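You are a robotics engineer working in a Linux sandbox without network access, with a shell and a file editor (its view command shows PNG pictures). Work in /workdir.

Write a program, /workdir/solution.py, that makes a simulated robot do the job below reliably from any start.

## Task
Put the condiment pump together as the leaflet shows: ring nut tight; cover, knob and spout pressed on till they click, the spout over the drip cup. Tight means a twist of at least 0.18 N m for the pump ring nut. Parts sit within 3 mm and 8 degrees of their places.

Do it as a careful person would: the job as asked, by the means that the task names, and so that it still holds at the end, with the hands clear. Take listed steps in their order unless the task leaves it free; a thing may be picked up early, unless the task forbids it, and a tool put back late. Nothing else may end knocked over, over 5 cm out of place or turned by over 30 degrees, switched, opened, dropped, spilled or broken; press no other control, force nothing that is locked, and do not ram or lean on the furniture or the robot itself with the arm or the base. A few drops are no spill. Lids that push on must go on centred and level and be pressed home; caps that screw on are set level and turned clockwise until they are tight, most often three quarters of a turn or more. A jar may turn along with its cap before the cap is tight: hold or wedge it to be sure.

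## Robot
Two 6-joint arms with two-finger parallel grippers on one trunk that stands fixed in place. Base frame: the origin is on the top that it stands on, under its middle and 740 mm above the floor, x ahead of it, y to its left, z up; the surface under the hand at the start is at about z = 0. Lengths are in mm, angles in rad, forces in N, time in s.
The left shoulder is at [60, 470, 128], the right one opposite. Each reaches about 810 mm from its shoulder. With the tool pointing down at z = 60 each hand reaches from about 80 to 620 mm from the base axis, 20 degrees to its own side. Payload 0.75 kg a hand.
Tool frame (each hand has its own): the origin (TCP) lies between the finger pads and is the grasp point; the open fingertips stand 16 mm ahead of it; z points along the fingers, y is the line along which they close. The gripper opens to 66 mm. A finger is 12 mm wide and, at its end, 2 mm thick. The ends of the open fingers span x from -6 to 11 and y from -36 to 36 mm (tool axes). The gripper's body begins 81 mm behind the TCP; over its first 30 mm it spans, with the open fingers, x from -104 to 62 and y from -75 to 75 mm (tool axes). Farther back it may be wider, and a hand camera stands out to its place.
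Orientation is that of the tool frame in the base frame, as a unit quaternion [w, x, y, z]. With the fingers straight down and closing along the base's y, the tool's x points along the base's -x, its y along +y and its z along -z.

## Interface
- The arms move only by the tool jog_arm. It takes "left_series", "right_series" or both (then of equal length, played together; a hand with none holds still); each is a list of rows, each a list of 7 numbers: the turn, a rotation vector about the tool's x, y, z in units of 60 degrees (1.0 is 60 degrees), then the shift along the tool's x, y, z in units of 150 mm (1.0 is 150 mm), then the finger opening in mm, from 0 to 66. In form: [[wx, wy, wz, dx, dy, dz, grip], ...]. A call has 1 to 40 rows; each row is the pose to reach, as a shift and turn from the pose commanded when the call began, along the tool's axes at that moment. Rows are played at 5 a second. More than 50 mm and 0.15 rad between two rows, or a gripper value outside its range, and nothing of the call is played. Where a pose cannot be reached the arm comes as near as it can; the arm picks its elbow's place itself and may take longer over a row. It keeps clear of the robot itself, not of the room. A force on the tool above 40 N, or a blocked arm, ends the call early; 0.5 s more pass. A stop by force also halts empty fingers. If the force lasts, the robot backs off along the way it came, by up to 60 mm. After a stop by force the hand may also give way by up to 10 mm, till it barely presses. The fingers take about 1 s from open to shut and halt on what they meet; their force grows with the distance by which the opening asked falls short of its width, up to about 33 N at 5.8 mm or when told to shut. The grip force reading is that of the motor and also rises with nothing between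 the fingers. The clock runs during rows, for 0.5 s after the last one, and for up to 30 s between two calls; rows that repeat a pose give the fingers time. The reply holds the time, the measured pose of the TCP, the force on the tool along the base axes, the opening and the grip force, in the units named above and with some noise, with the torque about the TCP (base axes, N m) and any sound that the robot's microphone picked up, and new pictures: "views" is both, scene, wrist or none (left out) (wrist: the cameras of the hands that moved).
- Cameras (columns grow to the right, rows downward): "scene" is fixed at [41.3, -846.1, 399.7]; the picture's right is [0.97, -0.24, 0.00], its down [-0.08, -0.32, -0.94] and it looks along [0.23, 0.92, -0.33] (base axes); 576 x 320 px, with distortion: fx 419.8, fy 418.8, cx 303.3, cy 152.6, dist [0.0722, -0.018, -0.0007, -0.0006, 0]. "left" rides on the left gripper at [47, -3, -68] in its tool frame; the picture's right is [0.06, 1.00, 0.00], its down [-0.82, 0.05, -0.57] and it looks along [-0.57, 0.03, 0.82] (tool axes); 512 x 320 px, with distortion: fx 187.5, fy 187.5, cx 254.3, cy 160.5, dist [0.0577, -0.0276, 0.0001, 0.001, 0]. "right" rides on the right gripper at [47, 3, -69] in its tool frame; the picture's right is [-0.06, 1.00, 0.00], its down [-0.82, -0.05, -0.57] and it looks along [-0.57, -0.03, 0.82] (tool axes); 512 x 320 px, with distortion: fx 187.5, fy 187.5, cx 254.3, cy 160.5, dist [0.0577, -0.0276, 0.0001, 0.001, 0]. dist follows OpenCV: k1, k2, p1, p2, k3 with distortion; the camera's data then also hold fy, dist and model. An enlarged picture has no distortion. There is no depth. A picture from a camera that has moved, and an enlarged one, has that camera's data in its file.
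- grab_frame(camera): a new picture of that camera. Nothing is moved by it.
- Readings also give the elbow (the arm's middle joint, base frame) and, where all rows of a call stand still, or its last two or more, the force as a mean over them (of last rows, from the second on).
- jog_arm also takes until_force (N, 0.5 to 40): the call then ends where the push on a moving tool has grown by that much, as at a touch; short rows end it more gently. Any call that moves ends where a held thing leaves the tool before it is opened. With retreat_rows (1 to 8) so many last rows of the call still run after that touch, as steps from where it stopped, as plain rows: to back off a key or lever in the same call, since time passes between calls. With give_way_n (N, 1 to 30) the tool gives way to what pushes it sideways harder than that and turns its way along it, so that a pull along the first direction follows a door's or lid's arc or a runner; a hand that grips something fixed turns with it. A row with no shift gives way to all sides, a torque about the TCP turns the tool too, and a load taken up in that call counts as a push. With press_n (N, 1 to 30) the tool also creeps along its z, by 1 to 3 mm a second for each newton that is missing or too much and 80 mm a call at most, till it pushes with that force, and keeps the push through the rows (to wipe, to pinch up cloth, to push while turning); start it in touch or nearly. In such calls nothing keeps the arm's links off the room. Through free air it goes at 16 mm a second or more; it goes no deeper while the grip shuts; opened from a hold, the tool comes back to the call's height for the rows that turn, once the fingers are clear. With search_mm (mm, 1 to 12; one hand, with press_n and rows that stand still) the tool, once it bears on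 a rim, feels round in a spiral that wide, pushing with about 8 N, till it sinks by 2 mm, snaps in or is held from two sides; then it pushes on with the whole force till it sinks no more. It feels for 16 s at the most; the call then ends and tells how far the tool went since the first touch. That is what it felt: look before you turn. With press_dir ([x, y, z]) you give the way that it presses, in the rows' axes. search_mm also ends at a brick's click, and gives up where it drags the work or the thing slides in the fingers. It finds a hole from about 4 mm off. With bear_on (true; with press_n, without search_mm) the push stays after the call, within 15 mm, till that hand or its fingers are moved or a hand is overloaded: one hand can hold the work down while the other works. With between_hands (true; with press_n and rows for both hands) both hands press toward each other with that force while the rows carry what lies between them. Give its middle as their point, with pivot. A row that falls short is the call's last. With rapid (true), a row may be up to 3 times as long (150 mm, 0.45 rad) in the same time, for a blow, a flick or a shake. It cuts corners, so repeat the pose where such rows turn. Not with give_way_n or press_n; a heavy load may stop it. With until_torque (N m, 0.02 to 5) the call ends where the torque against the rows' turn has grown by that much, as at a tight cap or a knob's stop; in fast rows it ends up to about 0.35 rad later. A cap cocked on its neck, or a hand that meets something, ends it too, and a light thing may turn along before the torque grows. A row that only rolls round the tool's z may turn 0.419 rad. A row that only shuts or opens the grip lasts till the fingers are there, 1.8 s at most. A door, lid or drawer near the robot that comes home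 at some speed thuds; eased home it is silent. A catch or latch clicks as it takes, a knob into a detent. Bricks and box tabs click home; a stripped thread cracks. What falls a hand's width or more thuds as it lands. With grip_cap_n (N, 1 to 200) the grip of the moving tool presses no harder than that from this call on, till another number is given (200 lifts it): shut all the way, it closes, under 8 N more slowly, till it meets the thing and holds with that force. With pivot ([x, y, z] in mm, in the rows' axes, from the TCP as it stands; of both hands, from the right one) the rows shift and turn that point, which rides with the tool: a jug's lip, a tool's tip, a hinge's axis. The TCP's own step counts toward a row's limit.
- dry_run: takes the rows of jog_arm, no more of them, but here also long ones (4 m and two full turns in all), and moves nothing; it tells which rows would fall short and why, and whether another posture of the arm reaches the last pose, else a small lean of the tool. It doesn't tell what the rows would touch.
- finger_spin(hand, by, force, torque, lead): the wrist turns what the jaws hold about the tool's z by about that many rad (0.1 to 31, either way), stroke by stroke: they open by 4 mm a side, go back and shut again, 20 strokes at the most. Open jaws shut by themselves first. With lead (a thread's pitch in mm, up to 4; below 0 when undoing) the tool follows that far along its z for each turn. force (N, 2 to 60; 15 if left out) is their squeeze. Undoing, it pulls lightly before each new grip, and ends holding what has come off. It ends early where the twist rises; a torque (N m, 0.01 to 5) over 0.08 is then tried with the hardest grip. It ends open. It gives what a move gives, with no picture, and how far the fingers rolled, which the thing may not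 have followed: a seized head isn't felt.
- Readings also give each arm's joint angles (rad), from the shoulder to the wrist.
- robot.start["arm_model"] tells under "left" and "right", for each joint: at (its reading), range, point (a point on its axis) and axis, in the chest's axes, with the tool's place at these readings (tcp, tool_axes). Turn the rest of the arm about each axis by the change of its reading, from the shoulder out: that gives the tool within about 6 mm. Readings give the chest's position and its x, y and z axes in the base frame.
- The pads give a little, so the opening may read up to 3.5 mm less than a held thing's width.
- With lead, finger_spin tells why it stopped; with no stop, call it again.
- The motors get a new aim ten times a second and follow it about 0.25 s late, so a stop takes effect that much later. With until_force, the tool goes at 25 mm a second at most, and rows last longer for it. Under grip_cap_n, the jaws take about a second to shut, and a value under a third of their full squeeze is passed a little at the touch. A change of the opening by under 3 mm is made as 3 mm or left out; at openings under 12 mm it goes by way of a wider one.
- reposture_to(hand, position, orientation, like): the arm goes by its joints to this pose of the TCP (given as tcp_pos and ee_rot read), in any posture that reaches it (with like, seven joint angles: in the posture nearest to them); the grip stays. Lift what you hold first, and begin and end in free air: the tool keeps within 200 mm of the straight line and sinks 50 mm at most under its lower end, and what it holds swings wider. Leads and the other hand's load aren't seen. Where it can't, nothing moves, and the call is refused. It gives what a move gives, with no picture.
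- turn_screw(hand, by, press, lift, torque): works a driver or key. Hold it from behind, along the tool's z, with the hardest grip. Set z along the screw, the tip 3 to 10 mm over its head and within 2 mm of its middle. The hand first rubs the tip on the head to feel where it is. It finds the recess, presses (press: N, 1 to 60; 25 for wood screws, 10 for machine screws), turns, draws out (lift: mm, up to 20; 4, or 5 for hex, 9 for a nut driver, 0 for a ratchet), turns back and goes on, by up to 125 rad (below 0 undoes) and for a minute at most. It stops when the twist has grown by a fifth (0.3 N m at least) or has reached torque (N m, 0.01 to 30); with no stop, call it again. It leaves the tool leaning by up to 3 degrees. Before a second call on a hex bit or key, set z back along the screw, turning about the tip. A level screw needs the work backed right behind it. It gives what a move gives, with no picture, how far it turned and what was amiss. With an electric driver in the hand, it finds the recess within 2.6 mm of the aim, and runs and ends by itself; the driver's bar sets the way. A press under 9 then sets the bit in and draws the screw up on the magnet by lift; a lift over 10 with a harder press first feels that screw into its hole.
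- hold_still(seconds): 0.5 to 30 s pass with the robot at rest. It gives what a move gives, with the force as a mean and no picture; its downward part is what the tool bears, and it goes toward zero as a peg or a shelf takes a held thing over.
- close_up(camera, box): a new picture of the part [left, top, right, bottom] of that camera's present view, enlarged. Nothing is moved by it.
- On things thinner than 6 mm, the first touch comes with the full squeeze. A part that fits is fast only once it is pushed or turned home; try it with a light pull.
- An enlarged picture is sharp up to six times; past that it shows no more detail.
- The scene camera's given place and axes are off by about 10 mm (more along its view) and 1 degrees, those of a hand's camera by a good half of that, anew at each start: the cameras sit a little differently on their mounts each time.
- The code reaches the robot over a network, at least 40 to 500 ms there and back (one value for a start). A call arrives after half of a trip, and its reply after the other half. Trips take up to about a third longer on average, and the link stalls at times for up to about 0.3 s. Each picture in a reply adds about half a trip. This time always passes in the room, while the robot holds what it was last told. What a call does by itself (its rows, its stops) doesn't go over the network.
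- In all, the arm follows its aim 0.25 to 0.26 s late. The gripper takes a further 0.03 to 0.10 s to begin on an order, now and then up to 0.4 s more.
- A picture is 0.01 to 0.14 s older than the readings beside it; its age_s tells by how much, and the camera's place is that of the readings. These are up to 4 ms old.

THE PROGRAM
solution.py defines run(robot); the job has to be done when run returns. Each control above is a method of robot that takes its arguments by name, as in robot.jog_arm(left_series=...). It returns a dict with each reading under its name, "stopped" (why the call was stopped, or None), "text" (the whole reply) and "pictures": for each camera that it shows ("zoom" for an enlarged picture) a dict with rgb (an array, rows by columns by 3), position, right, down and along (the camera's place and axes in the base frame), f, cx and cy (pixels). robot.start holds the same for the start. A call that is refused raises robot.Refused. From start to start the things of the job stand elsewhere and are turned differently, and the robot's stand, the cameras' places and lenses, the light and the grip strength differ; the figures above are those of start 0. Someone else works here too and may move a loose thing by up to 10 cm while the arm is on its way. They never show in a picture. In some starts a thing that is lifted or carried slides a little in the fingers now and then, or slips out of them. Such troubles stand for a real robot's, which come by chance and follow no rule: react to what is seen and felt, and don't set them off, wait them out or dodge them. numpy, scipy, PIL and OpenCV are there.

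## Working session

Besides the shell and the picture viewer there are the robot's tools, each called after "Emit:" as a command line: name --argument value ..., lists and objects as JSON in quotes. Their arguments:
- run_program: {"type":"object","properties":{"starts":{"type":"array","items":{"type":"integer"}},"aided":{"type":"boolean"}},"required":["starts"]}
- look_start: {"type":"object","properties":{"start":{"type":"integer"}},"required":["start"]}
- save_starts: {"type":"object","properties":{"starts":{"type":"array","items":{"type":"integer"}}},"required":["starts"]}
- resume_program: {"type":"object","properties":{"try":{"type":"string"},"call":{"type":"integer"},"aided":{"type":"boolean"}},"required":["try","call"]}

Start 0 reads:
time_s: 0.0
left_tcp_pos: [351.3, 34.4, 222.5]
left_ee_rot: [-0.004, 0.003, 1.0, 0.008]
left_contact_force: [3.0, -5.1, 2.2]
left_wrist_torque: [0.12, 0.08, -0.03]
left_finger_gap: 66.0
left_gripper_force: 0.0
left_joint angles: [0.981, 0.789, 0.0, 0.353, 0.0, 2.019, 0.976]
left_elbow: [202.1, 258.1, 297.1]
right_tcp_pos: [313.2, -277.8, 338.0]
right_ee_rot: [-0.004, -0.001, 1.0, -0.004]
right_contact_force: [-1.1, -0.8, 0.1]
right_wrist_torque: [-0.05, 0.03, -0.01]
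right_finger_gap: 66.0
right_gripper_force: 0.1
right_joint angles: [0.651, -0.065, 0.0, 1.271, -0.002, 1.948, 0.648]
right_elbow: [92.0, -446.1, 430.9]
chest position: [0.0, 0.0, 128.0]
chest axes: [[1.0, 0.0, 0.0], [0.0, 1.0, 0.0], [0.0, 0.0, 1.0]]
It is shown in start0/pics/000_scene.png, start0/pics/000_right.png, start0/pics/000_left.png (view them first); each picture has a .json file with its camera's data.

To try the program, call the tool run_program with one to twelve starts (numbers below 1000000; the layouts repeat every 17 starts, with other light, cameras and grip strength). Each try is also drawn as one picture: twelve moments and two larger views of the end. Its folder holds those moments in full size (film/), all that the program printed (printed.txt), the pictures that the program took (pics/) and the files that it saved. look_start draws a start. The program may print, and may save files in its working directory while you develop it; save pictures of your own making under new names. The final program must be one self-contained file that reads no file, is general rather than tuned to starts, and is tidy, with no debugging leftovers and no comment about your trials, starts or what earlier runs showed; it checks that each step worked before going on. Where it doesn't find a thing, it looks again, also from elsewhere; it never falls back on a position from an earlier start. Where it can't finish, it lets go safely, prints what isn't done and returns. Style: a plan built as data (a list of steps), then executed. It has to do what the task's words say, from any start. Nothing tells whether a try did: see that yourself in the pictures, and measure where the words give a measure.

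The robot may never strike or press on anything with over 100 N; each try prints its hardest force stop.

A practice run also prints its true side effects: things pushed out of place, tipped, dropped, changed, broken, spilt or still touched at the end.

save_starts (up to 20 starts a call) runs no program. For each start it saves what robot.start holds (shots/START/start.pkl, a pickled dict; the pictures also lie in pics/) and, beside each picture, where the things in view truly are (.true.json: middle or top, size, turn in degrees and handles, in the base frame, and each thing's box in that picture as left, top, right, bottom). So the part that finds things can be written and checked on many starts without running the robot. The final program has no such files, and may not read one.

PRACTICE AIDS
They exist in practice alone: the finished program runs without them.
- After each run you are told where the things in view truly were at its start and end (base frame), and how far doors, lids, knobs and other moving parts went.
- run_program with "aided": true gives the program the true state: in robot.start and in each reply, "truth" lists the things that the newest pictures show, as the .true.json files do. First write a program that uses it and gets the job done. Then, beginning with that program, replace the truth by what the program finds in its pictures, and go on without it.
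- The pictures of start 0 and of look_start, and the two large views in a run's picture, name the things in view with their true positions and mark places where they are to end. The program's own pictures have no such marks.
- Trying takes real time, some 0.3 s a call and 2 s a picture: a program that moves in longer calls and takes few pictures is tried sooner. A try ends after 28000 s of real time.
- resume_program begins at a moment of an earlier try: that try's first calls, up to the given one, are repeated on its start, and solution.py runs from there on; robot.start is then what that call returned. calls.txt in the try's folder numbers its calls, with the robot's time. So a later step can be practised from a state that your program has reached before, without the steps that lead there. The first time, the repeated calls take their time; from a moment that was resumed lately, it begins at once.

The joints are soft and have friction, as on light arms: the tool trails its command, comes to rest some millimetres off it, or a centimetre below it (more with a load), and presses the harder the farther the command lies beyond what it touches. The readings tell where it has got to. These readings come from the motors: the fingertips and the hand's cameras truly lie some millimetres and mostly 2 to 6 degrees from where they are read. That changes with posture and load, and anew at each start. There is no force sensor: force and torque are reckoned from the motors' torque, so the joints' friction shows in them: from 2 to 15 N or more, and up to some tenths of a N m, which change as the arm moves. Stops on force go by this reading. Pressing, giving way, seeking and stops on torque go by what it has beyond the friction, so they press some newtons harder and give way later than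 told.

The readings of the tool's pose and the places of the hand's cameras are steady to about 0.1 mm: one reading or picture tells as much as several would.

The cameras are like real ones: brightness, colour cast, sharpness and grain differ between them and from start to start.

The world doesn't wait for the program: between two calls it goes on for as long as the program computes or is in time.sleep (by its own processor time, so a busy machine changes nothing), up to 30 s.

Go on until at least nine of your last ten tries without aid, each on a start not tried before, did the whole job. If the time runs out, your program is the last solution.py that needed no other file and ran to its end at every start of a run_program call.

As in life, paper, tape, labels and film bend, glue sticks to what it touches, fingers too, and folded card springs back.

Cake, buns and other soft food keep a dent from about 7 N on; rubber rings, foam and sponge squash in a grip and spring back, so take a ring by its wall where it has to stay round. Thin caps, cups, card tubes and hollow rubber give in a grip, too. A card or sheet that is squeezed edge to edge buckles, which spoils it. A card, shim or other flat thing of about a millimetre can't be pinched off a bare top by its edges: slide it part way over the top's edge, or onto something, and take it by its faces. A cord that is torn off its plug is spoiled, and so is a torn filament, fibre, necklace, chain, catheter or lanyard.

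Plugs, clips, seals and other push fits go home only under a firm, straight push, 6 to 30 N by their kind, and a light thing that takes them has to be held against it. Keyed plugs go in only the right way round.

```bash
cd /workdir; ls -laR . | head -50; cat start0/pics/*.json; nproc; free -g
```

```text
.:
total 16
drwxr-xr-x  4 agent agent 4096 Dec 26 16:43 .
drwxr-xr-x 22 root  root  4096 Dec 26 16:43 ..
drwxr-xr-x  2 agent agent 4096 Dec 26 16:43 pics
drwxr-xr-x  3 agent agent 4096 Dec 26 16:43 start0

./pics:
total 8
drwxr-xr-x 2 agent agent 4096 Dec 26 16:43 .
drwxr-xr-x 4 agent agent 4096 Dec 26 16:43 ..

./start0:
total 12
drwxr-xr-x 3 agent agent 4096 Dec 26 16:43 .
drwxr-xr-x 4 agent agent 4096 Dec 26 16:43 ..
drwxr-xr-x 2 agent agent 4096 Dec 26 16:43 pics

./start0/pics:
total 736
drwxr-xr-x 2 agent agent   4096 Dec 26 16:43 .
drwxr-xr-x 3 agent agent   4096 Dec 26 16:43 ..
-rw-r--r-- 1 agent agent    269 Jan  1  1970 000_left.json
-rw-r--r-- 1 agent agent 250352 Jan  1  1970 000_left.png
-rw-r--r-- 1 agent agent    275 Jan  1  1970 000_right.json
-rw-r--r-- 1 agent agent 220284 Jan  1  1970 000_right.png
-rw-r--r-- 1 agent agent    273 Jan  1  1970 000_scene.json
-rw-r--r-- 1 agent agent 255470 Jan  1  1970 000_scene.png
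{"position": [305.1, 31.5, 291.3], "right": [-0.0549, 0.9984, 0.016], "down": [0.8222, 0.036, 0.5681], "along": [0.5667, 0.0443, -0.8228], "f": 187.5, "cx": 254.3, "cy": 160.5, "fy": 187.5, "dist": [0.0577, -0.0276, 0.0001, 0.001, 0], "model": "radial", "age_s": 0.035}{"position": [266.0, -274.0, 406.9], "right": [0.0571, 0.9983, -0.0091], "down": [0.8221, -0.0419, 0.5677], "along": [0.5665, -0.0398, -0.8232], "f": 187.5, "cx": 254.3, "cy": 160.5, "fy": 187.5, "dist": [0.0577, -0.0276, 0.0001, 0.001, 0], "model": "radial", "age_s": 0.033}{"position": [41.3, -846.1, 399.7], "right": [0.971, -0.2391, 0.0], "down": [-0.0783, -0.3182, -0.9448], "along": [0.2259, 0.9174, -0.3277], "f": 419.8, "cx": 303.3, "cy": 152.6, "fy": 418.8, "dist": [0.0722, -0.018, -0.0007, -0.0006, 0], "model": "radial", "age_s": 0.039}2
               total        used        free      shared  buff/cache   available
Mem:               3           0           3           0           0           3
Swap:              0           0           0
```

View /workdir/start0/pics/000_scene.png

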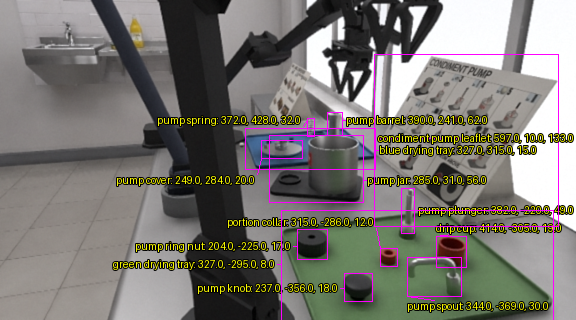

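View /workdir/start0/pics/000_right.png

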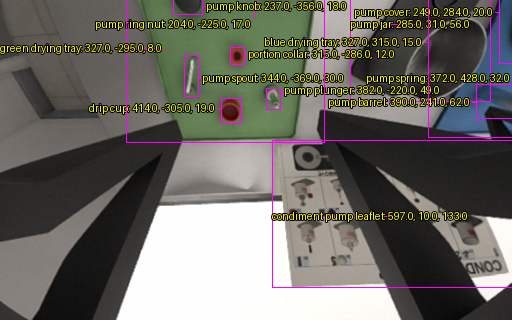

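View /workdir/start0/pics/000_left.png

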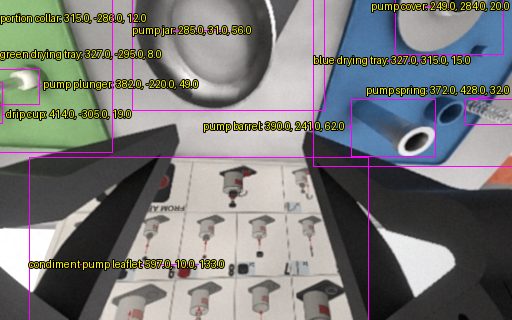

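Emit:
save_starts --starts '[0,1,2,3,4,5,6,7,8,9,10,11,12,13,14,15,16]'

```text
shots/0: start.pkl, pics/000_scene.true.json, pics/000_right.true.json, pics/000_left.true.json
shots/1: start.pkl, pics/000_scene.true.json, pics/000_right.true.json, pics/000_left.true.json
shots/2: start.pkl, pics/000_scene.true.json, pics/000_right.true.json, pics/000_left.true.json
shots/3: start.pkl, pics/000_scene.true.json, pics/000_right.true.json, pics/000_left.true.json
shots/4: start.pkl, pics/000_scene.true.json, pics/000_right.true.json, pics/000_left.true.json
shots/5: start.pkl, pics/000_scene.true.json, pics/000_right.true.json, pics/000_left.true.json
shots/6: start.pkl, pics/000_scene.true.json, pics/000_right.true.json, pics/000_left.true.json
shots/7: start.pkl, pics/000_scene.true.json, pics/000_right.true.json, pics/000_left.true.json
shots/8: start.pkl, pics/000_scene.true.json, pics/000_right.true.json, pics/000_left.true.json
shots/9: start.pkl, pics/000_scene.true.json, pics/000_right.true.json, pics/000_left.true.json
shots/10: start.pkl, pics/000_scene.true.json, pics/000_right.true.json, pics/000_left.true.json
shots/11: start.pkl, pics/000_scene.true.json, pics/000_right.true.json, pics/000_left.true.json
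shots/12: start.pkl, pics/000_scene.true.json, pics/000_right.true.json, pics/000_left.true.json
shots/13: start.pkl, pics/000_scene.true.json, pics/000_right.true.json, pics/000_left.true.json
shots/14: start.pkl, pics/000_scene.true.json, pics/000_right.true.json, pics/000_left.true.json
shots/15: start.pkl, pics/000_scene.true.json, pics/000_right.true.json, pics/000_left.true.json
shots/16: start.pkl, pics/000_scene.true.json, pics/000_right.true.json, pics/000_left.true.json
```

```bash
cd /workdir; ls shots shots/0 shots/0/pics; cat shots/0/pics/*scene.true.json; python3 -c "
import pickle
d=pickle.load(open('shots/0/start.pkl','rb'))
for k,v in d.items():
    if k!='pictures': print(k, v)
print({k:list(v.keys()) for k,v in d['pictures'].items()})
"; python3 -V; pip list 2>/dev/null
```

```text
shots:
0
1
10
11
12
13
14
15
16
2
3
4
5
6
7
8
9

shots/0:
pics
start.pkl

shots/0/pics:
000_left.json
000_left.png
000_left.true.json
000_right.json
000_right.png
000_right.true.json
000_scene.json
000_scene.png
000_scene.true.json
{"time_s": 0.0, "things": [{"name": "pump jar", "centre": [285.0, 31.0, 56.0], "size": [130.0, 200.0, 112.0], "yaw": -115.0, "tilt": 0, "foot_top_z": [0.0, 112.0], "box": [269, 135, 363, 202]}, {"name": "pump barrel", "centre": [390.0, 241.0, 62.0], "size": [37.0, 37.0, 115.0], "yaw": -124.0, "tilt": 0, "foot_top_z": [4.0, 119.0], "box": [327, 112, 342, 135]}, {"name": "pump spring", "centre": [372.0, 428.0, 32.0], "size": [20.0, 19.0, 55.0], "yaw": 150.0, "tilt": 0, "foot_top_z": [4.0, 59.0], "box": [307, 118, 314, 136]}, {"name": "pump plunger", "centre": [382.0, -220.0, 49.0], "size": [21.0, 21.0, 90.0], "yaw": 90.0, "tilt": 0, "foot_top_z": [4.0, 94.0], "box": [401, 188, 414, 233]}, {"name": "portion collar", "centre": [315.0, -286.0, 12.0],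 "size": [25.0, 25.0, 16.0], "yaw": 153.0, "tilt": 0, "foot_top_z": [4.0, 20.0], "box": [380, 248, 397, 266]}, {"name": "drip cup", "centre": [414.0, -305.0, 19.0], "size": [41.0, 41.0, 30.0], "yaw": 70.0, "tilt": 0, "foot_top_z": [4.0, 34.0], "box": [436, 236, 466, 267]}, {"name": "pump cover", "centre": [249.0, 284.0, 20.0], "size": [116.0, 116.0, 32.0], "yaw": -107.0, "tilt": 0, "foot_top_z": [4.0, 36.0], "box": [261, 140, 302, 158]}, {"name": "pump ring nut", "centre": [204.0, -225.0, 17.0], "size": [51.0, 51.0, 25.0], "yaw": 57.0, "tilt": 0, "foot_top_z": [4.0, 29.0], "box": [297, 229, 327, 259]}, {"name": "pump knob", "centre": [237.0, -356.0, 18.0], "size": [40.0, 40.0, 27.0], "yaw": -2.0, "tilt": 0, "foot_top_z": [4.0, 31.0], "box": [344, 273, 372, 301]}, {"name": "pump spout", "centre": [344.0, -369.0, 30.0], "size": [19.0, 72.0, 58.0], "yaw": -110.0, "tilt": 9, "foot_top_z": [-4.0, 65.0], "box": [407, 257, 461, 296]}, {"name": "condiment pump leaflet", "centre": [597.0, 10.0, 133.0], "size": [420.0, 193.0, 265.0], "yaw": -90.0, "tilt": 0, "foot_top_z": [0.0, 265.0], "box": [374, 54, 558, 226]}, {"name": "green drying tray", "centre": [327.0, -295.0, 8.0], "size": [280.0, 330.0, 16.0], "yaw": -90.0, "tilt": 0, "foot_top_z": [0.0, 16.0], "box": [281, 210, 553, 324]}, {"name": "blue drying tray", "centre": [327.0, 315.0, 15.0], "size": [280.0, 330.0, 30.0], "yaw": -90.0, "tilt": 0, "foot_top_z": [0.0, 30.0], "box": [245, 128, 375, 169]}]}stopped None
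text time_s: 0.0
left_tcp_pos: [351.3, 34.4, 222.5]
left_ee_rot: [-0.004, 0.003, 1.0, 0.008]
left_contact_force: [3.0, -5.1, 2.2]
left_wrist_torque: [0.12, 0.08, -0.03]
left_finger_gap: 66.0
left_gripper_force: 0.0
left_joint angles: [0.981, 0.789, 0.0, 0.353, 0.0, 2.019, 0.976]
left_elbow: [202.1, 258.1, 297.1]
right_tcp_pos: [313.2, -277.8, 338.0]
right_ee_rot: [-0.004, -0.001, 1.0, -0.004]
right_contact_force: [-1.1, -0.8, 0.1]
right_wrist_torque: [-0.05, 0.03, -0.01]
right_finger_gap: 66.0
right_gripper_force: 0.1
right_joint angles: [0.651, -0.065, 0.0, 1.271, -0.002, 1.948, 0.648]
right_elbow: [92.0, -446.1, 430.9]
chest position: [0.0, 0.0, 128.0]
chest axes: [[1.0, 0.0, 0.0], [0.0, 1.0, 0.0], [0.0, 0.0, 1.0]]
time_s 0.0
left_tcp_pos [351.3, 34.4, 222.5]
left_ee_rot [-0.004, 0.003, 1.0, 0.008]
left_contact_force [3.0, -5.1, 2.2]
left_wrist_torque [0.12, 0.08, -0.03]
left_finger_gap 66.0
left_gripper_force 0.0
left_joint angles [0.981, 0.789, 0.0, 0.353, 0.0, 2.019, 0.976]
left_elbow [202.1, 258.1, 297.1]
right_tcp_pos [313.2, -277.8, 338.0]
right_ee_rot [-0.004, -0.001, 1.0, -0.004]
right_contact_force [-1.1, -0.8, 0.1]
right_wrist_torque [-0.05, 0.03, -0.01]
right_finger_gap 66.0
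right_gripper_force 0.1
right_joint angles [0.651, -0.065, 0.0, 1.271, -0.002, 1.948, 0.648]
right_elbow [92.0, -446.1, 430.9]
chest position [0.0, 0.0, 128.0]
chest axes [[1.0, 0.0, 0.0], [0.0, 1.0, 0.0], [0.0, 0.0, 1.0]]
arm_model {'left': {'at': [0.98175, 0.78871, 0.0, 0.35221, -0.00035, 2.01882, 0.97512], 'range': [[-3.05433, 3.05433], [-1.81514, 1.22173], [0.0, 0.0], [0.03491, 3.10669], [-3.05433, 3.05433], [-1.8326, 2.19911], [-3.05433, 3.05433]], 'point': [[60.0, 470.0, -48.0], [60.0, 470.0, 0.0], [60.0, 470.0, 0.0], [201.6, 258.1, 169.2], [302.6, 107.0, 252.5], [353.1, 31.4, 294.2], [352.1, 33.0, 189.5]], 'axis': [[0.0, 0.0, -1.0], [0.8314, 0.5556, 0.0], [0.0, 0.0, 0.0], [0.8314, 0.5556, 0.0], [-0.5051, 0.7558, -0.4166], [0.8314, 0.5557, 0.0002], [0.0099, -0.0153, 0.9998]], 'slides': [False, False, False, False, False, False, False], 'tcp': [351.2, 34.4, 94.5], 'tool_axes': [[-0.9999, 0.0055, 0.0092], [0.0056, 0.9999, 0.0152], [-0.0091, 0.0153, -0.9998]]}, 'right': {'at': [0.65031, -0.06423, 0.0, 1.2713, -0.00105, 1.94796, 0.64717], 'range': [[-3.05433, 3.05433], [-1.81514, 1.22173], [0.0, 0.0], [0.03491, 3.10669], [-3.05433, 3.05433], [-1.8326, 2.19911], [-3.05433, 3.05433]], 'point': [[60.0, -470.0, -48.0], [60.0, -470.0, 0.0], [60.0, -470.0, 0.0], [92.0, -445.7, 303.2], [240.8, -332.5, 374.4], [315.1, -275.9, 409.9], [314.1, -276.8, 305.2]], 'axis': [[0.0, 0.0, 1.0], [-0.6055, 0.7959, 0.0], [0.0, 0.0, 0.0], [-0.6055, 0.7959, 0.0], [0.7438, 0.5659, 0.3556], [-0.6052, 0.7961, -0.001], [-0.0101, -0.0089, -0.9999]], 'slides': [False, False, False, False, False, False, False], 'tcp': [313.2, -277.7, 210.2], 'tool_axes': [[-1.0, -0.002, 0.0094], [-0.0021, 1.0, -0.0089], [-0.0093, -0.0089, -0.9999]]}}
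{'scene': ['position', 'right', 'down', 'along', 'f', 'cx', 'cy', 'fy', 'dist', 'model', 'age_s', 'rgb'], 'right': ['position', 'right', 'down', 'along', 'f', 'cx', 'cy', 'fy', 'dist', 'model', 'age_s', 'rgb'], 'left': ['position', 'right', 'down', 'along', 'f', 'cx', 'cy', 'fy', 'dist', 'model', 'age_s', 'rgb']}
Python 3.13.15
```

```bash
cd /workdir; python3 -c "
import numpy, scipy, cv2, PIL; print(numpy.__version__, scipy.__version__, cv2.__version__, PIL.__version__)
try:
    import matplotlib; print('mpl')
except Exception as e: print(e)
"; which gcc g++ cc; mkdir -p v; python3 -c "
import cv2,numpy as np,json
ims=[cv2.imread(f'shots/{i}/pics/000_scene.png') for i in range(17)]
print([i.shape for i in ims])
ims=[cv2.resize(i,(576,320)) for i in ims]
for k in range(2):
    s=ims[k*9:k*9+9]
    while len(s)<9: s.append(np.zeros_like(ims[0]))
    cv2.imwrite(f'v/scenes{k}.png',np.vstack([np.hstack(s[j*3:j*3+3]) for j in range(3)]))
for i in range(17):
    t={}
    for c in ['scene','left','right']:
        for x in json.load(open(f'shots/{i}/pics/000_{c}.true.json'))['things']: t[x['name']]=x
    print(i,' | '.join(f\"{n.split()[-1] if 'tray' not in n else n.split()[0]} {int(x['centre'][0])},{int(x['centre'][1])} {int(x['yaw'])}\" for n,x in t.items()))
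    print('     ',' '.join(f\"{'x'.join(str(int(a)) for a in x['size'])}\" for n,x in t.items()))
"
```

```text
2.3.5 1.16.1 4.12.0 12.3.0
No module named 'matplotlib'
[(320, 576, 3), (320, 576, 3), (320, 576, 3), (320, 576, 3), (320, 576, 3), (320, 576, 3), (320, 576, 3), (320, 576, 3), (320, 576, 3), (320, 576, 3), (320, 576, 3), (320, 576, 3), (320, 576, 3), (320, 576, 3), (320, 576, 3), (320, 576, 3), (320, 576, 3)]
0 jar 285,31 -115 | barrel 390,241 -124 | spring 372,428 150 | plunger 382,-220 90 | collar 315,-286 153 | cup 414,-305 70 | cover 249,284 -107 | nut 204,-225 57 | knob 237,-356 -2 | spout 344,-369 -110 | leaflet 597,10 -90 | green 327,-295 -90 | blue 327,315 -90
      130x200x112 37x37x115 20x19x55 21x21x90 25x25x16 41x41x30 116x116x32 51x51x25 40x40x27 19x72x58 420x193x265 280x330x16 280x330x30
1 jar 339,-60 -120 | barrel 330,333 -90 | ball 137,137 -12 | spring 408,247 83 | plunger 382,-270 90 | collar 279,-418 -29 | cup 429,-393 11 | cover 221,206 -1 | nut 274,-275 120 | knob 184,-341 35 | spout 399,-490 -99 | green 327,-345 -90 | blue 327,265 -90
      130x200x112 37x37x115 14x14x14 20x19x55 21x21x90 25x25x16 41x41x30 116x116x32 51x51x25 40x40x27 19x72x58 280x330x16 280x330x30
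2 jar 328,14 -99 | barrel 433,417 41 | ball 138,314 -171 | spring 392,263 41 | plunger 382,-220 90 | collar 466,-213 138 | cup 296,-271 -40 | cover 242,282 65 | nut 274,-184 -128 | knob 97,-270 50 | spout 344,-369 -110 | leaflet 597,10 -90 | green 327,-295 -90 | blue 327,315 -90
      130x200x112 37x37x115 14x14x14 20x19x55 21x21x90 25x25x16 41x41x30 116x116x32 51x51x25 40x40x27 19x72x58 420x193x265 280x330x16 280x330x30
3 jar 360,-45 -94 | barrel 320,426 -69 | spring 448,299 1 | plunger 382,-220 90 | collar 441,-329 -97 | cup 447,-249 -143 | cover 272,265 -55 | nut 201,-201 -54 | knob 76,-294 113 | spout 344,-369 -110 | green 327,-295 -90 | blue 327,315 -90
      130x200x112 37x37x115 20x19x55 21x21x90 25x25x16 41x41x30 116x116x32 51x51x25 40x40x27 19x72x58 280x330x16 280x330x30
4 jar 337,-45 -79 | barrel 451,316 5 | ball 204,390 -145 | spring 287,435 30 | plunger 382,-220 90 | collar 294,-261 -153 | cup 447,-402 -31 | cover 219,290 -90 | nut 240,-196 -48 | knob 207,-327 -2 | spout 344,-369 -110 | leaflet 597,10 -90 | green 327,-295 -90 | blue 327,315 -90
      130x200x112 37x37x115 14x14x14 20x19x55 21x21x90 25x25x16 41x41x30 116x116x32 51x51x25 40x40x27 19x72x58 420x193x265 280x330x16 280x330x30
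5 jar 355,7 -120 | barrel 446,312 -113 | ball 234,441 -104 | spring 293,418 -149 | plunger 382,-220 90 | collar 437,-346 -148 | cup 333,-295 140 | cover 262,263 20 | nut 270,-202 75 | knob 218,-278 76 | spout 344,-369 -110 | green 327,-295 -90 | leaflet 597,10 -90 | blue 327,315 -90
      130x200x112 37x37x115 14x14x14 20x19x55 21x21x90 25x25x16 41x41x30 116x116x32 51x51x25 40x40x27 19x72x58 280x330x16 420x193x265 280x330x30
6 jar 339,11 -58 | barrel 352,331 121 | ball 267,443 54 | spring 353,278 -39 | plunger 382,-220 90 | collar 312,-220 90 | cup 309,-278 44 | cover 223,270 118 | nut 237,-220 -90 | knob 74,-274 50 | spout 344,-369 -110 | green 327,-295 -90 | leaflet 597,10 -90 | blue 327,315 -90
      130x200x112 37x37x115 14x14x14 20x19x55 21x21x90 25x25x16 41x41x30 116x116x32 51x51x25 40x40x27 19x72x58 280x330x16 420x193x265 280x330x30
7 jar 288,84 -72 | barrel 456,284 -141 | ball 229,471 104 | spring 452,410 173 | plunger 353,-170 84 | collar 377,-307 130 | cup 309,-222 -22 | cover 272,315 -55 | nut 209,-156 -96 | knob 192,-274 16 | spout 303,-388 -120 | green 291,-239 -96 | leaflet 597,60 -90 | blue 327,365 -90
      130x200x112 37x37x115 14x14x14 20x19x55 21x21x90 25x25x16 41x41x30 116x116x32 51x51x25 40x40x27 19x72x58 280x330x16 420x193x265 280x330x30
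8 jar 296,6 -74 | barrel 318,424 -139 | ball 236,429 -74 | spring 430,318 -50 | plunger 382,-220 90 | collar 312,-220 90 | cup 360,-280 48 | cover 237,270 -27 | nut 247,-242 -91 | knob 181,-337 21 | spout 391,-432 -150 | green 327,-295 -90 | leaflet 597,10 -90 | blue 327,315 -90
      130x200x112 37x37x115 14x14x14 20x19x55 21x21x90 25x25x16 41x41x30 116x116x32 51x51x25 40x40x27 19x72x58 280x330x16 420x193x265 280x330x30
9 jar 307,-53 -112 | barrel 321,337 -25 | ball 144,177 59 | spring 371,188 22 | plunger 382,-270 90 | collar 434,-398 -107 | cup 462,-348 -4 | cover 249,229 2 | nut 212,-248 -139 | knob 180,-335 86 | spout 442,-473 156 | blue 327,265 -90 | green 327,-345 -90
      130x200x112 37x37x115 14x14x14 20x19x55 21x21x90 25x25x16 41x41x30 116x116x32 51x51x25 40x40x27 19x72x58 280x330x30 280x330x16
10 jar 367,7 -78 | barrel 417,416 34 | ball 175,177 -142 | spring 462,363 -99 | plunger 382,-220 90 | collar 290,-391 -46 | cup 322,-305 90 | cover 272,265 -55 | nut 74,-182 127 | knob 180,-341 -117 | spout 384,-455 54 | green 327,-295 -90 | leaflet 597,10 -90 | blue 327,315 -90
      130x200x112 37x37x115 14x14x14 20x19x55 21x21x90 25x25x16 41x41x30 116x116x32 51x51x25 40x40x27 19x72x58 280x330x16 420x193x265 280x330x30
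11 jar 331,58 -99 | barrel 358,394 -67 | spring 441,400 179 | plunger 382,-220 90 | collar 434,-336 -176 | cup 443,-271 -82 | cover 251,264 -113 | nut 235,-185 -148 | knob 214,-292 54 | spout 344,-369 -110 | leaflet 597,10 -90 | green 327,-295 -90 | blue 327,315 -90
      130x200x112 37x37x115 20x19x55 21x21x90 25x25x16 41x41x30 116x116x32 51x51x25 40x40x27 19x72x58 420x193x265 280x330x16 280x330x30
12 jar 336,46 -109 | barrel 430,425 170 | spring 444,288 96 | plunger 382,-170 90 | collar 421,-325 138 | cup 448,-164 -67 | cover 272,315 -55 | nut 237,-170 -90 | knob 199,-236 -4 | spout 346,-320 -110 | green 327,-245 -90 | leaflet 597,60 -90 | blue 327,365 -90
      130x200x112 37x37x115 20x19x55 21x21x90 25x25x16 41x41x30 116x116x32 51x51x25 40x40x27 19x72x58 280x330x16 420x193x265 280x330x30
13 jar 292,28 -77 | barrel 424,415 112 | ball 246,444 69 | spring 405,320 -96 | plunger 382,-220 90 | collar 278,-379 19 | cup 374,-314 177 | cover 232,269 178 | nut 236,-205 3 | knob 224,-278 -2 | spout 344,-369 -110 | green 327,-295 -90 | leaflet 597,10 -90 | blue 327,315 -90
      130x200x112 37x37x115 14x14x14 20x19x55 21x21x90 25x25x16 41x41x30 116x116x32 51x51x25 40x40x27 19x72x58 280x330x16 420x193x265 280x330x30
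14 jar 317,-2 -111 | barrel 392,266 96 | ball 135,360 4 | spring 446,432 149 | plunger 382,-220 90 | collar 467,-234 -4 | cup 452,-376 -95 | cover 272,265 -55 | nut 237,-220 -90 | knob 179,-324 131 | spout 344,-369 -110 | green 327,-295 -90 | leaflet 597,10 -90 | blue 327,315 -90
      130x200x112 37x37x115 14x14x14 20x19x55 21x21x90 25x25x16 41x41x30 116x116x32 51x51x25 40x40x27 19x72x58 280x330x16 420x193x265 280x330x30
15 jar 286,-7 -96 | barrel 474,398 -41 | spring 402,317 -151 | plunger 382,-220 90 | collar 304,-250 7 | cup 382,-305 -1 | cover 272,265 -55 | nut 237,-220 -90 | knob 199,-296 -99 | spout 344,-369 -110 | green 327,-295 -90 | leaflet 597,10 -90 | blue 327,315 -90
      130x200x112 37x37x115 20x19x55 21x21x90 25x25x16 41x41x30 116x116x32 51x51x25 40x40x27 19x72x58 280x330x16 420x193x265 280x330x30
16 jar 295,45 -118 | barrel 409,297 -150 | spring 476,396 45 | plunger 382,-220 90 | collar 359,-320 -154 | cup 454,-218 38 | cover 272,265 -55 | nut 251,-280 148 | knob 237,-355 162 | spout 344,-369 -110 | green 327,-295 -90 | leaflet 597,10 -90 | blue 327,315 -90
      130x200x112 37x37x115 20x19x55 21x21x90 25x25x16 41x41x30 116x116x32 51x51x25 40x40x27 19x72x58 280x330x16 420x193x265 280x330x30which: no gcc in (/usr/local/sbin:/usr/local/bin:/usr/sbin:/usr/bin:/sbin:/bin)
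which: no g++ in (/usr/local/sbin:/usr/local/bin:/usr/sbin:/usr/bin:/sbin:/bin)
which: no cc in (/usr/local/sbin:/usr/local/bin:/usr/sbin:/usr/bin:/sbin:/bin)
```

View /workdir/v/scenes0.png

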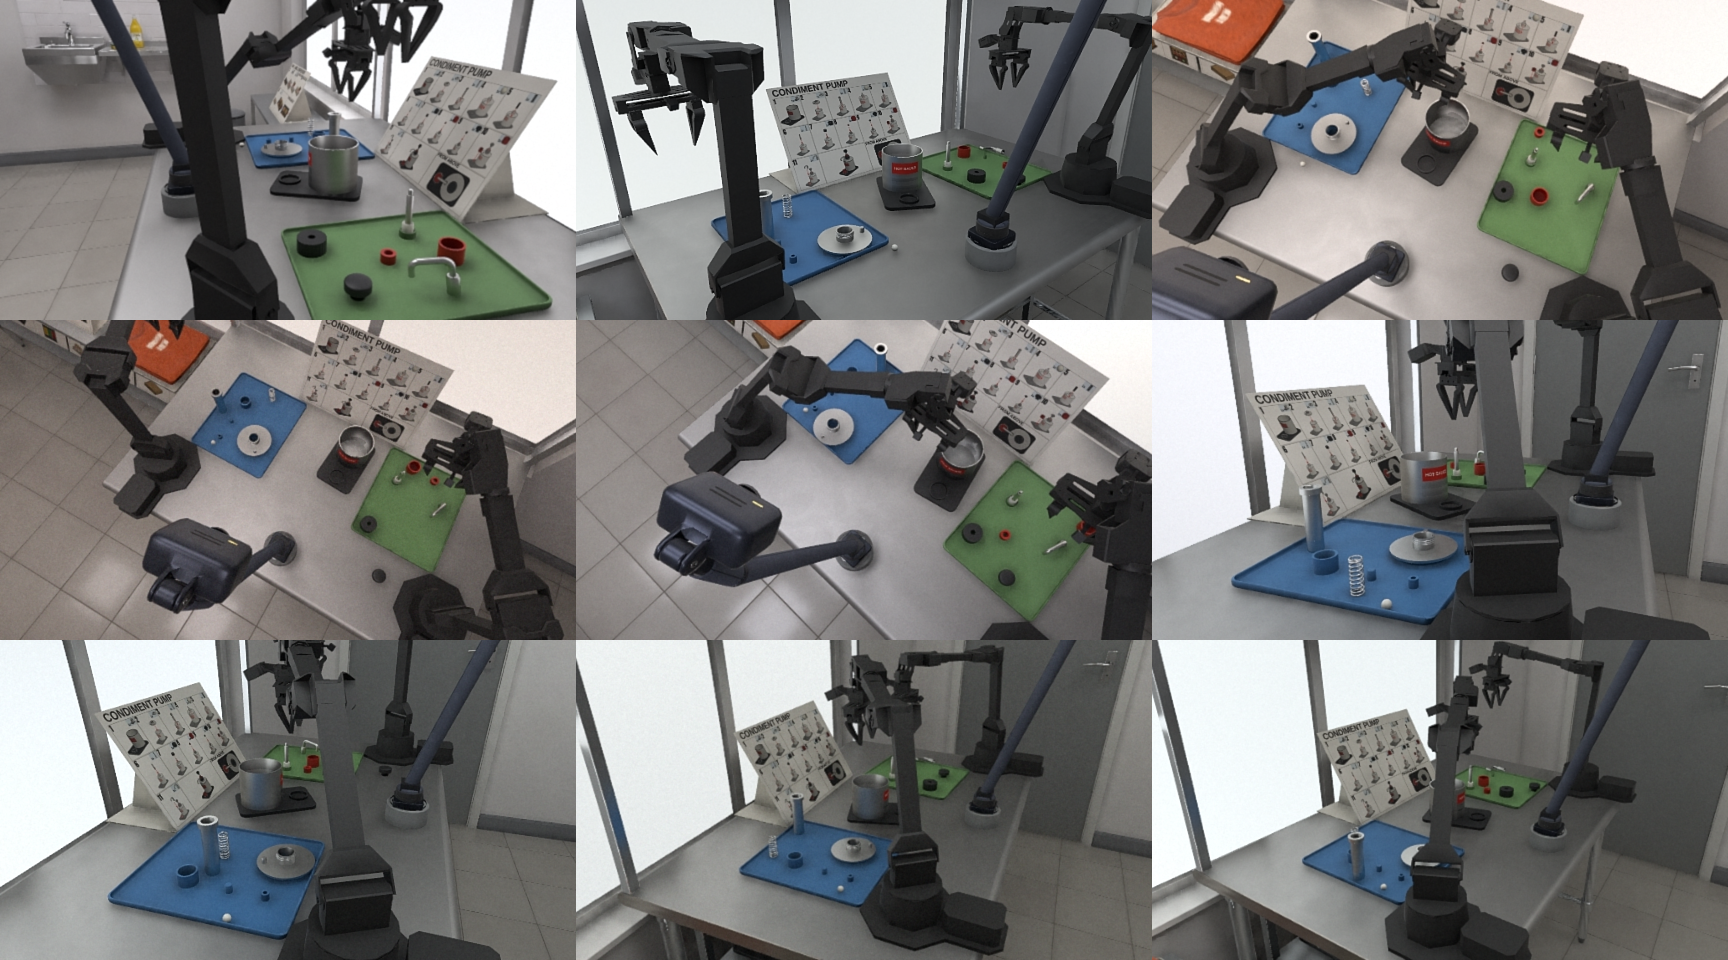

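```bash
cd /workdir; cat > solution.py <<'EOF'
import numpy as np, cv2, pickle
def run(robot):
    print(robot.start.keys())
    print([m for m in dir(robot) if not m.startswith('_')])
    print(robot.start.get('truth'))
    boxes=[[185,70,270,130],[265,70,345,130],[190,115,275,165],[270,110,350,160],[200,150,285,195],[270,135,350,180],[290,135,370,215],[350,130,450,195],[160,180,320,290]]
    for i,b in enumerate(boxes):
        r=robot.close_up(camera='scene',box=b)
        p=r['pictures']['zoom']
        print(i,p['rgb'].shape,{k:v for k,v in p.items() if k!='rgb'})
        print(r['text'])
        cv2.imwrite(f'z{i}.png',p['rgb'][:,:,::-1])
EOF
```

```text
(no output)
```

Emit:
run_program --starts '[1]' --aided true

```text
start 1: the program ran to its end; ended at 1 s after 9 calls; force stops 0; side effects: none; picture: runs/002_start1/film.png
truly, at the start (base frame, mm): pump jar middle [339.0, -60.0, 56.0], turned -120.0 degrees; pump barrel middle [330.0, 333.0, 62.0], turned -90.0 degrees; valve ball middle [137.0, 137.0, 7.0], turned -12.0 degrees; pump spring middle [408.0, 247.0, 32.0], turned 83.0 degrees; pump plunger middle [382.0, -270.0, 49.0], turned 90.0 degrees; portion collar middle [279.0, -418.0, 12.0], turned -29.0 degrees; drip cup middle [429.0, -393.0, 19.0], turned 11.0 degrees; pump cover middle [221.0, 206.0, 20.0], turned -1.0 degrees; pump ring nut middle [274.0, -275.0, 17.0], turned 120.0 degrees; pump knob middle [184.0, -341.0, 18.0], turned 35.0 degrees; pump spout middle [399.0, -490.0, 15.0], turned -99.0 degrees; green drying tray middle [327.0, -345.0, 8.0], turned -90.0 degrees; blue drying tray middle [327.0, 265.0, 15.0], turned -90.0 degrees
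truly, at the end (base frame, mm): pump jar middle [339.0, -60.0, 56.0], turned -120.0 degrees; pump barrel middle [330.0, 333.0, 62.0], turned -90.0 degrees; valve ball middle [137.0, 137.0, 7.0], turned -12.0 degrees; pump spring middle [408.0, 247.0, 32.0], turned 83.0 degrees; pump plunger middle [382.0, -270.0, 49.0], turned 90.0 degrees; portion collar middle [279.0, -418.0, 12.0], turned -29.0 degrees; drip cup middle [429.0, -393.0, 19.0], turned 11.0 degrees; pump cover middle [221.0, 206.0, 20.0], turned -1.0 degrees; pump ring nut middle [274.0, -275.0, 17.0], turned 120.0 degrees; pump knob middle [184.0, -341.0, 18.0], turned 35.0 degrees; pump spout middle [399.0, -490.0, 15.0], turned -99.0 degrees; green drying tray middle [327.0, -345.0, 8.0], turned -90.0 degrees; blue drying tray middle [327.0, 265.0, 15.0], turned -90.0 degrees
72, -0.5608, -0.335 ]), 'f': 2348.2, 'cx': 689.9, 'cy': 439.9, 'age_s': 0.038}
5.33 times; it has an f, cx and cy of its own
1 (320, 576, 3) {'position': array([-485.9,  650.3,  506.2]), 'right': array([-0.5951, -0.8036,  0.    ]), 'down': array([-0.2692,  0.1994, -0.9422]), 'along': array([ 0.7572, -0.5608, -0.335 ]), 'f': 2351.5, 'cx': 278.8, 'cy': 440.5, 'age_s': 0.082}
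5.34 times; it has an f, cx and cy of its own
2 (320, 576, 3) {'position': array([-485.9,  650.3,  506.2]), 'right': array([-0.5951, -0.8036,  0.    ]), 'down': array([-0.2692,  0.1994, -0.9422]), 'along': array([ 0.7572, -0.5608, -0.335 ]), 'f': 2813.2, 'cx': 738.1, 'cy': 240.5, 'age_s': 0.049}
6.38 times; it has an f, cx and cy of its own
3 (320, 576, 3) {'position': array([-485.9,  650.3,  506.2]), 'right': array([-0.5951, -0.8036,  0.    ]), 'down': array([-0.2692,  0.1994, -0.9422]), 'along': array([ 0.7572, -0.5608, -0.335 ]), 'f': 2813.2, 'cx': 245.0, 'cy': 272.5, 'age_s': 0.092}
6.38 times; it has an f, cx and cy of its own
4 (320, 576, 3) {'position': array([-485.9,  650.3,  506.2]), 'right': array([-0.5951, -0.8036,  0.    ]), 'down': array([-0.2692,  0.1994, -0.9422]), 'along': array([ 0.7572, -0.5608, -0.335 ]), 'f': 2998.4, 'cx': 700.1, 'cy': 24.3, 'age_s': 0.069}
6.81 times; it has an f, cx and cy of its own
5 (320, 576, 3) {'position': array([-485.9,  650.3,  506.2]), 'right': array([-0.5951, -0.8036,  0.    ]), 'down': array([-0.2692,  0.1994, -0.9422]), 'along': array([ 0.7572, -0.5608, -0.335 ]), 'f': 3125.3, 'cx': 240.3, 'cy': 125.3, 'age_s': 0.056}
7.09 times; it has an f, cx and cy of its own
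6 (320, 576, 3) {'position': array([-485.9,  650.3,  506.2]), 'right': array([-0.5951, -0.8036,  0.    ]), 'down': array([-0.2692,  0.1994, -0.9422]), 'along': array([ 0.7572, -0.5608, -0.335 ]), 'f': 1759.4, 'cx': 181.3, 'cy': 70.5, 'age_s': 0.089}
3.99 times; it has an f, cx and cy of its own
7 (320, 576, 3) {'position': array([-485.9,  650.3,  506.2]), 'right': array([-0.5951, -0.8036,  0.    ]), 'down': array([-0.2692,  0.1994, -0.9422]), 'along': array([ 0.7572, -0.5608, -0.335 ]), 'f': 2167.6, 'cx': -185.1, 'cy': 111.1, 'age_s': 0.056}
4.92 times; it has an f, cx and cy of its own
8 (320, 576, 3) {'position': array([-485.9,  650.3,  506.2]), 'right': array([-0.5951, -0.8036,  0.    ]), 'down': array([-0.2692,  0.1994, -0.9422]), 'along': array([ 0.7572, -0.5608, -0.335 ]), 'f': 1285.8, 'cx': 471.0, 'cy': -79.7, 'age_s': 0.043}
2.92 times; it has an f, cx and cy of its own
```

```bash
cd /workdir; ls runs/002_start1 runs/002_start1/pics; head -c 1200 runs/002_start1/printed.txt; cat > mont.py <<'EOF'
import sys,cv2,numpy as np
def mont(files,out,cols=3,scale=1.0,label=False):
    ims=[cv2.imread(f) if isinstance(f,str) else f for f in files]
    h=max(i.shape[0] for i in ims); w=max(i.shape[1] for i in ims)
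    o=[]
    for f,i in zip(files,ims):
        c=np.zeros((h,w,3),np.uint8); c[:i.shape[0],:i.shape[1]]=i
        if scale!=1: c=cv2.resize(c,None,fx=scale,fy=scale,interpolation=cv2.INTER_AREA if scale<1 else cv2.INTER_CUBIC)
        if label and isinstance(f,str): cv2.putText(c,f.split('/')[-1][:-4],(3,14),0,0.5,(0,255,255),1)
        o.append(c)
    while len(o)%cols: o.append(np.zeros_like(o[0]))
    cv2.imwrite(out,np.vstack([np.hstack(o[j:j+cols]) for j in range(0,len(o),cols)]))
if __name__=='__main__':
    mont(sys.argv[4:],sys.argv[1],int(sys.argv[2]),float(sys.argv[3]),True)
EOF
python3 mont.py v/a.png 2 1.3 runs/002_start1/z[0-5].png; python3 mont.py v/b.png 3 1 runs/002_start1/z[6-8].png
```

```text
runs/002_start1:
calls.txt
film
film.png
pics
printed.txt
solution.py
z0.png
z1.png
z2.png
z3.png
z4.png
z5.png
z6.png
z7.png
z8.png

runs/002_start1/pics:
000_left.json
000_left.png
000_right.json
000_right.png
000_scene.json
000_scene.png
001_zoom.json
001_zoom.png
002_zoom.json
002_zoom.png
003_zoom.json
003_zoom.png
004_zoom.json
004_zoom.png
005_zoom.json
005_zoom.png
006_zoom.json
006_zoom.png
007_zoom.json
007_zoom.png
008_zoom.json
008_zoom.png
009_zoom.json
009_zoom.png
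dict_keys(['stopped', 'text', 'time_s', 'left_tcp_pos', 'left_ee_rot', 'left_contact_force', 'left_wrist_torque', 'left_finger_gap', 'left_gripper_force', 'left_joint angles', 'left_elbow', 'right_tcp_pos', 'right_ee_rot', 'right_contact_force', 'right_wrist_torque', 'right_finger_gap', 'right_gripper_force', 'right_joint angles', 'right_elbow', 'chest position', 'chest axes', 'truth', 'pictures', 'arm_model'])
['Refused', 'start']
[{'name': 'pump jar', 'centre': [339.0, -60.0, 56.0], 'size': [130.0, 200.0, 112.0], 'yaw': -120.0, 'tilt': 0, 'foot_top_z': [0.0, 112.0]}, {'name': 'pump barrel', 'centre': [330.0, 333.0, 62.0], 'size': [37.0, 37.0, 115.0], 'yaw': -90.0, 'tilt': 0, 'foot_top_z': [4.0, 119.0]}, {'name': 'valve ball', 'centre': [137.0, 137.0, 7.0], 'size': [14.0, 14.0, 14.0], 'yaw': -12.0, 'tilt': 0, 'foot_top_z': [0.0, 14.0]}, {'name': 'pump spring', 'centre': [408.0, 247.0, 32.0], 'size': [20.0, 19.0, 55.0], 'yaw': 83.0, 'tilt': 0, 'foot_top_z': [4.0, 59.0]}, {'name': 'pump plunger', 'centre': [382.0, -270.0, 49.0], 'size': [21.0, 21.0, 90.0], 'yaw': 90.0, 'tilt': 0, 'foot_top_z': [4.0, 94.0]}, {'name': 'portion collar', 'centre': [279.0, -418.0, 12.0], 'size': [25.0, 2
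```

View /workdir/v/a.png

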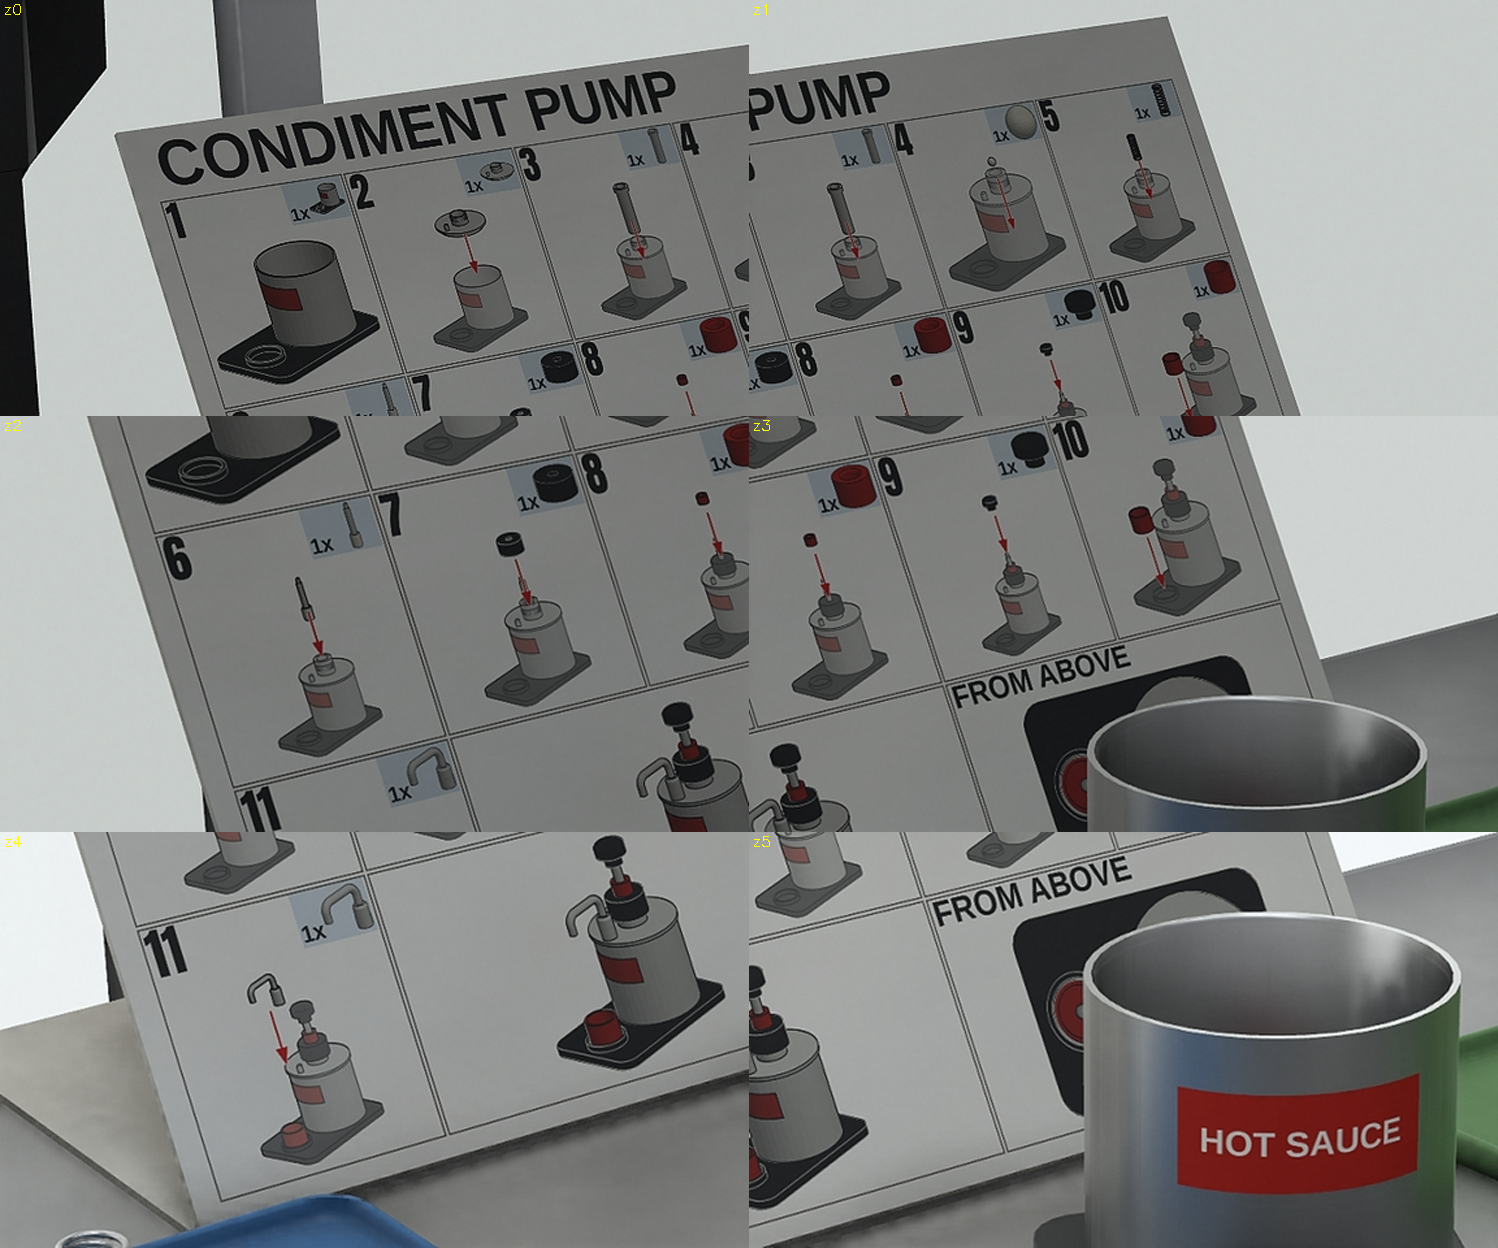

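View /workdir/v/b.png

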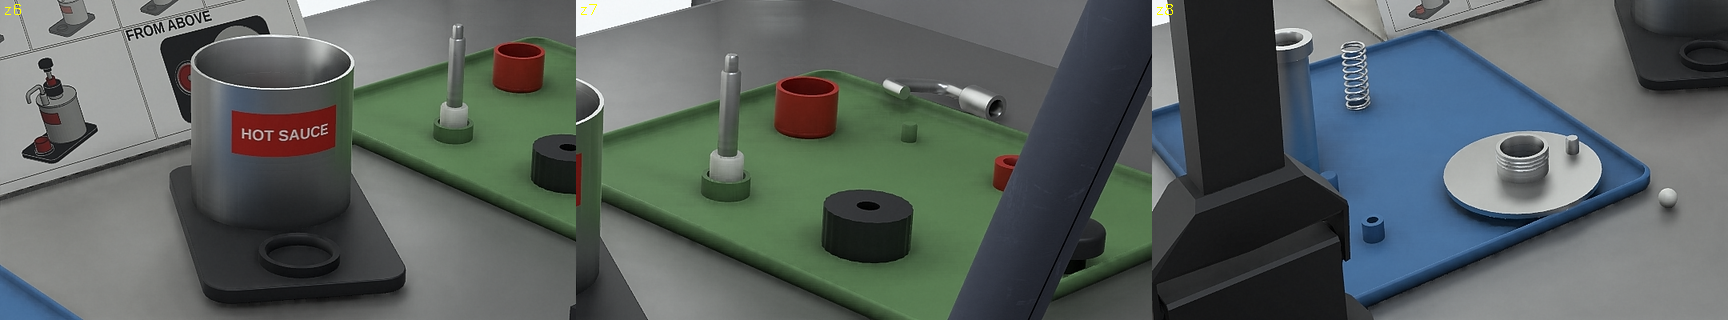

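Emit:
look_start --start 10

```text
time_s: 0.0
left_tcp_pos: [288.2, 10.4, 222.6]
left_ee_rot: [-0.004, 0.003, 1.0, 0.008]
left_contact_force: [-1.1, -1.0, 0.3]
left_wrist_torque: [0.03, 0.04, 0.02]
left_finger_gap: 66.0
left_gripper_force: 0.1
left_joint angles: [1.11, 0.67, 0.0, 0.576, 0.002, 1.915, 1.105]
left_elbow: [163.0, 261.0, 326.0]
right_tcp_pos: [323.3, -368.1, 307.9]
right_ee_rot: [-0.005, -0.001, 1.0, -0.003]
right_contact_force: [-0.1, 0.4, 0.9]
right_wrist_torque: [0.01, 0.02, 0.0]
right_finger_gap: 66.0
right_gripper_force: 0.1
right_joint angles: [0.37, -0.216, 0.0, 1.538, -0.002, 1.833, 0.367]
right_elbow: [54.0, -471.9, 434.0]
chest position: [-0.1, 0.0, 128.0]
chest axes: [[1.0, 0.0004, 0.0], [-0.0004, 1.0, 0.0], [0.0, 0.0, 1.0]]
pictures: runs/003_start10/pics/000_scene.png, runs/003_start10/pics/000_right.png, runs/003_start10/pics/000_left.png
```

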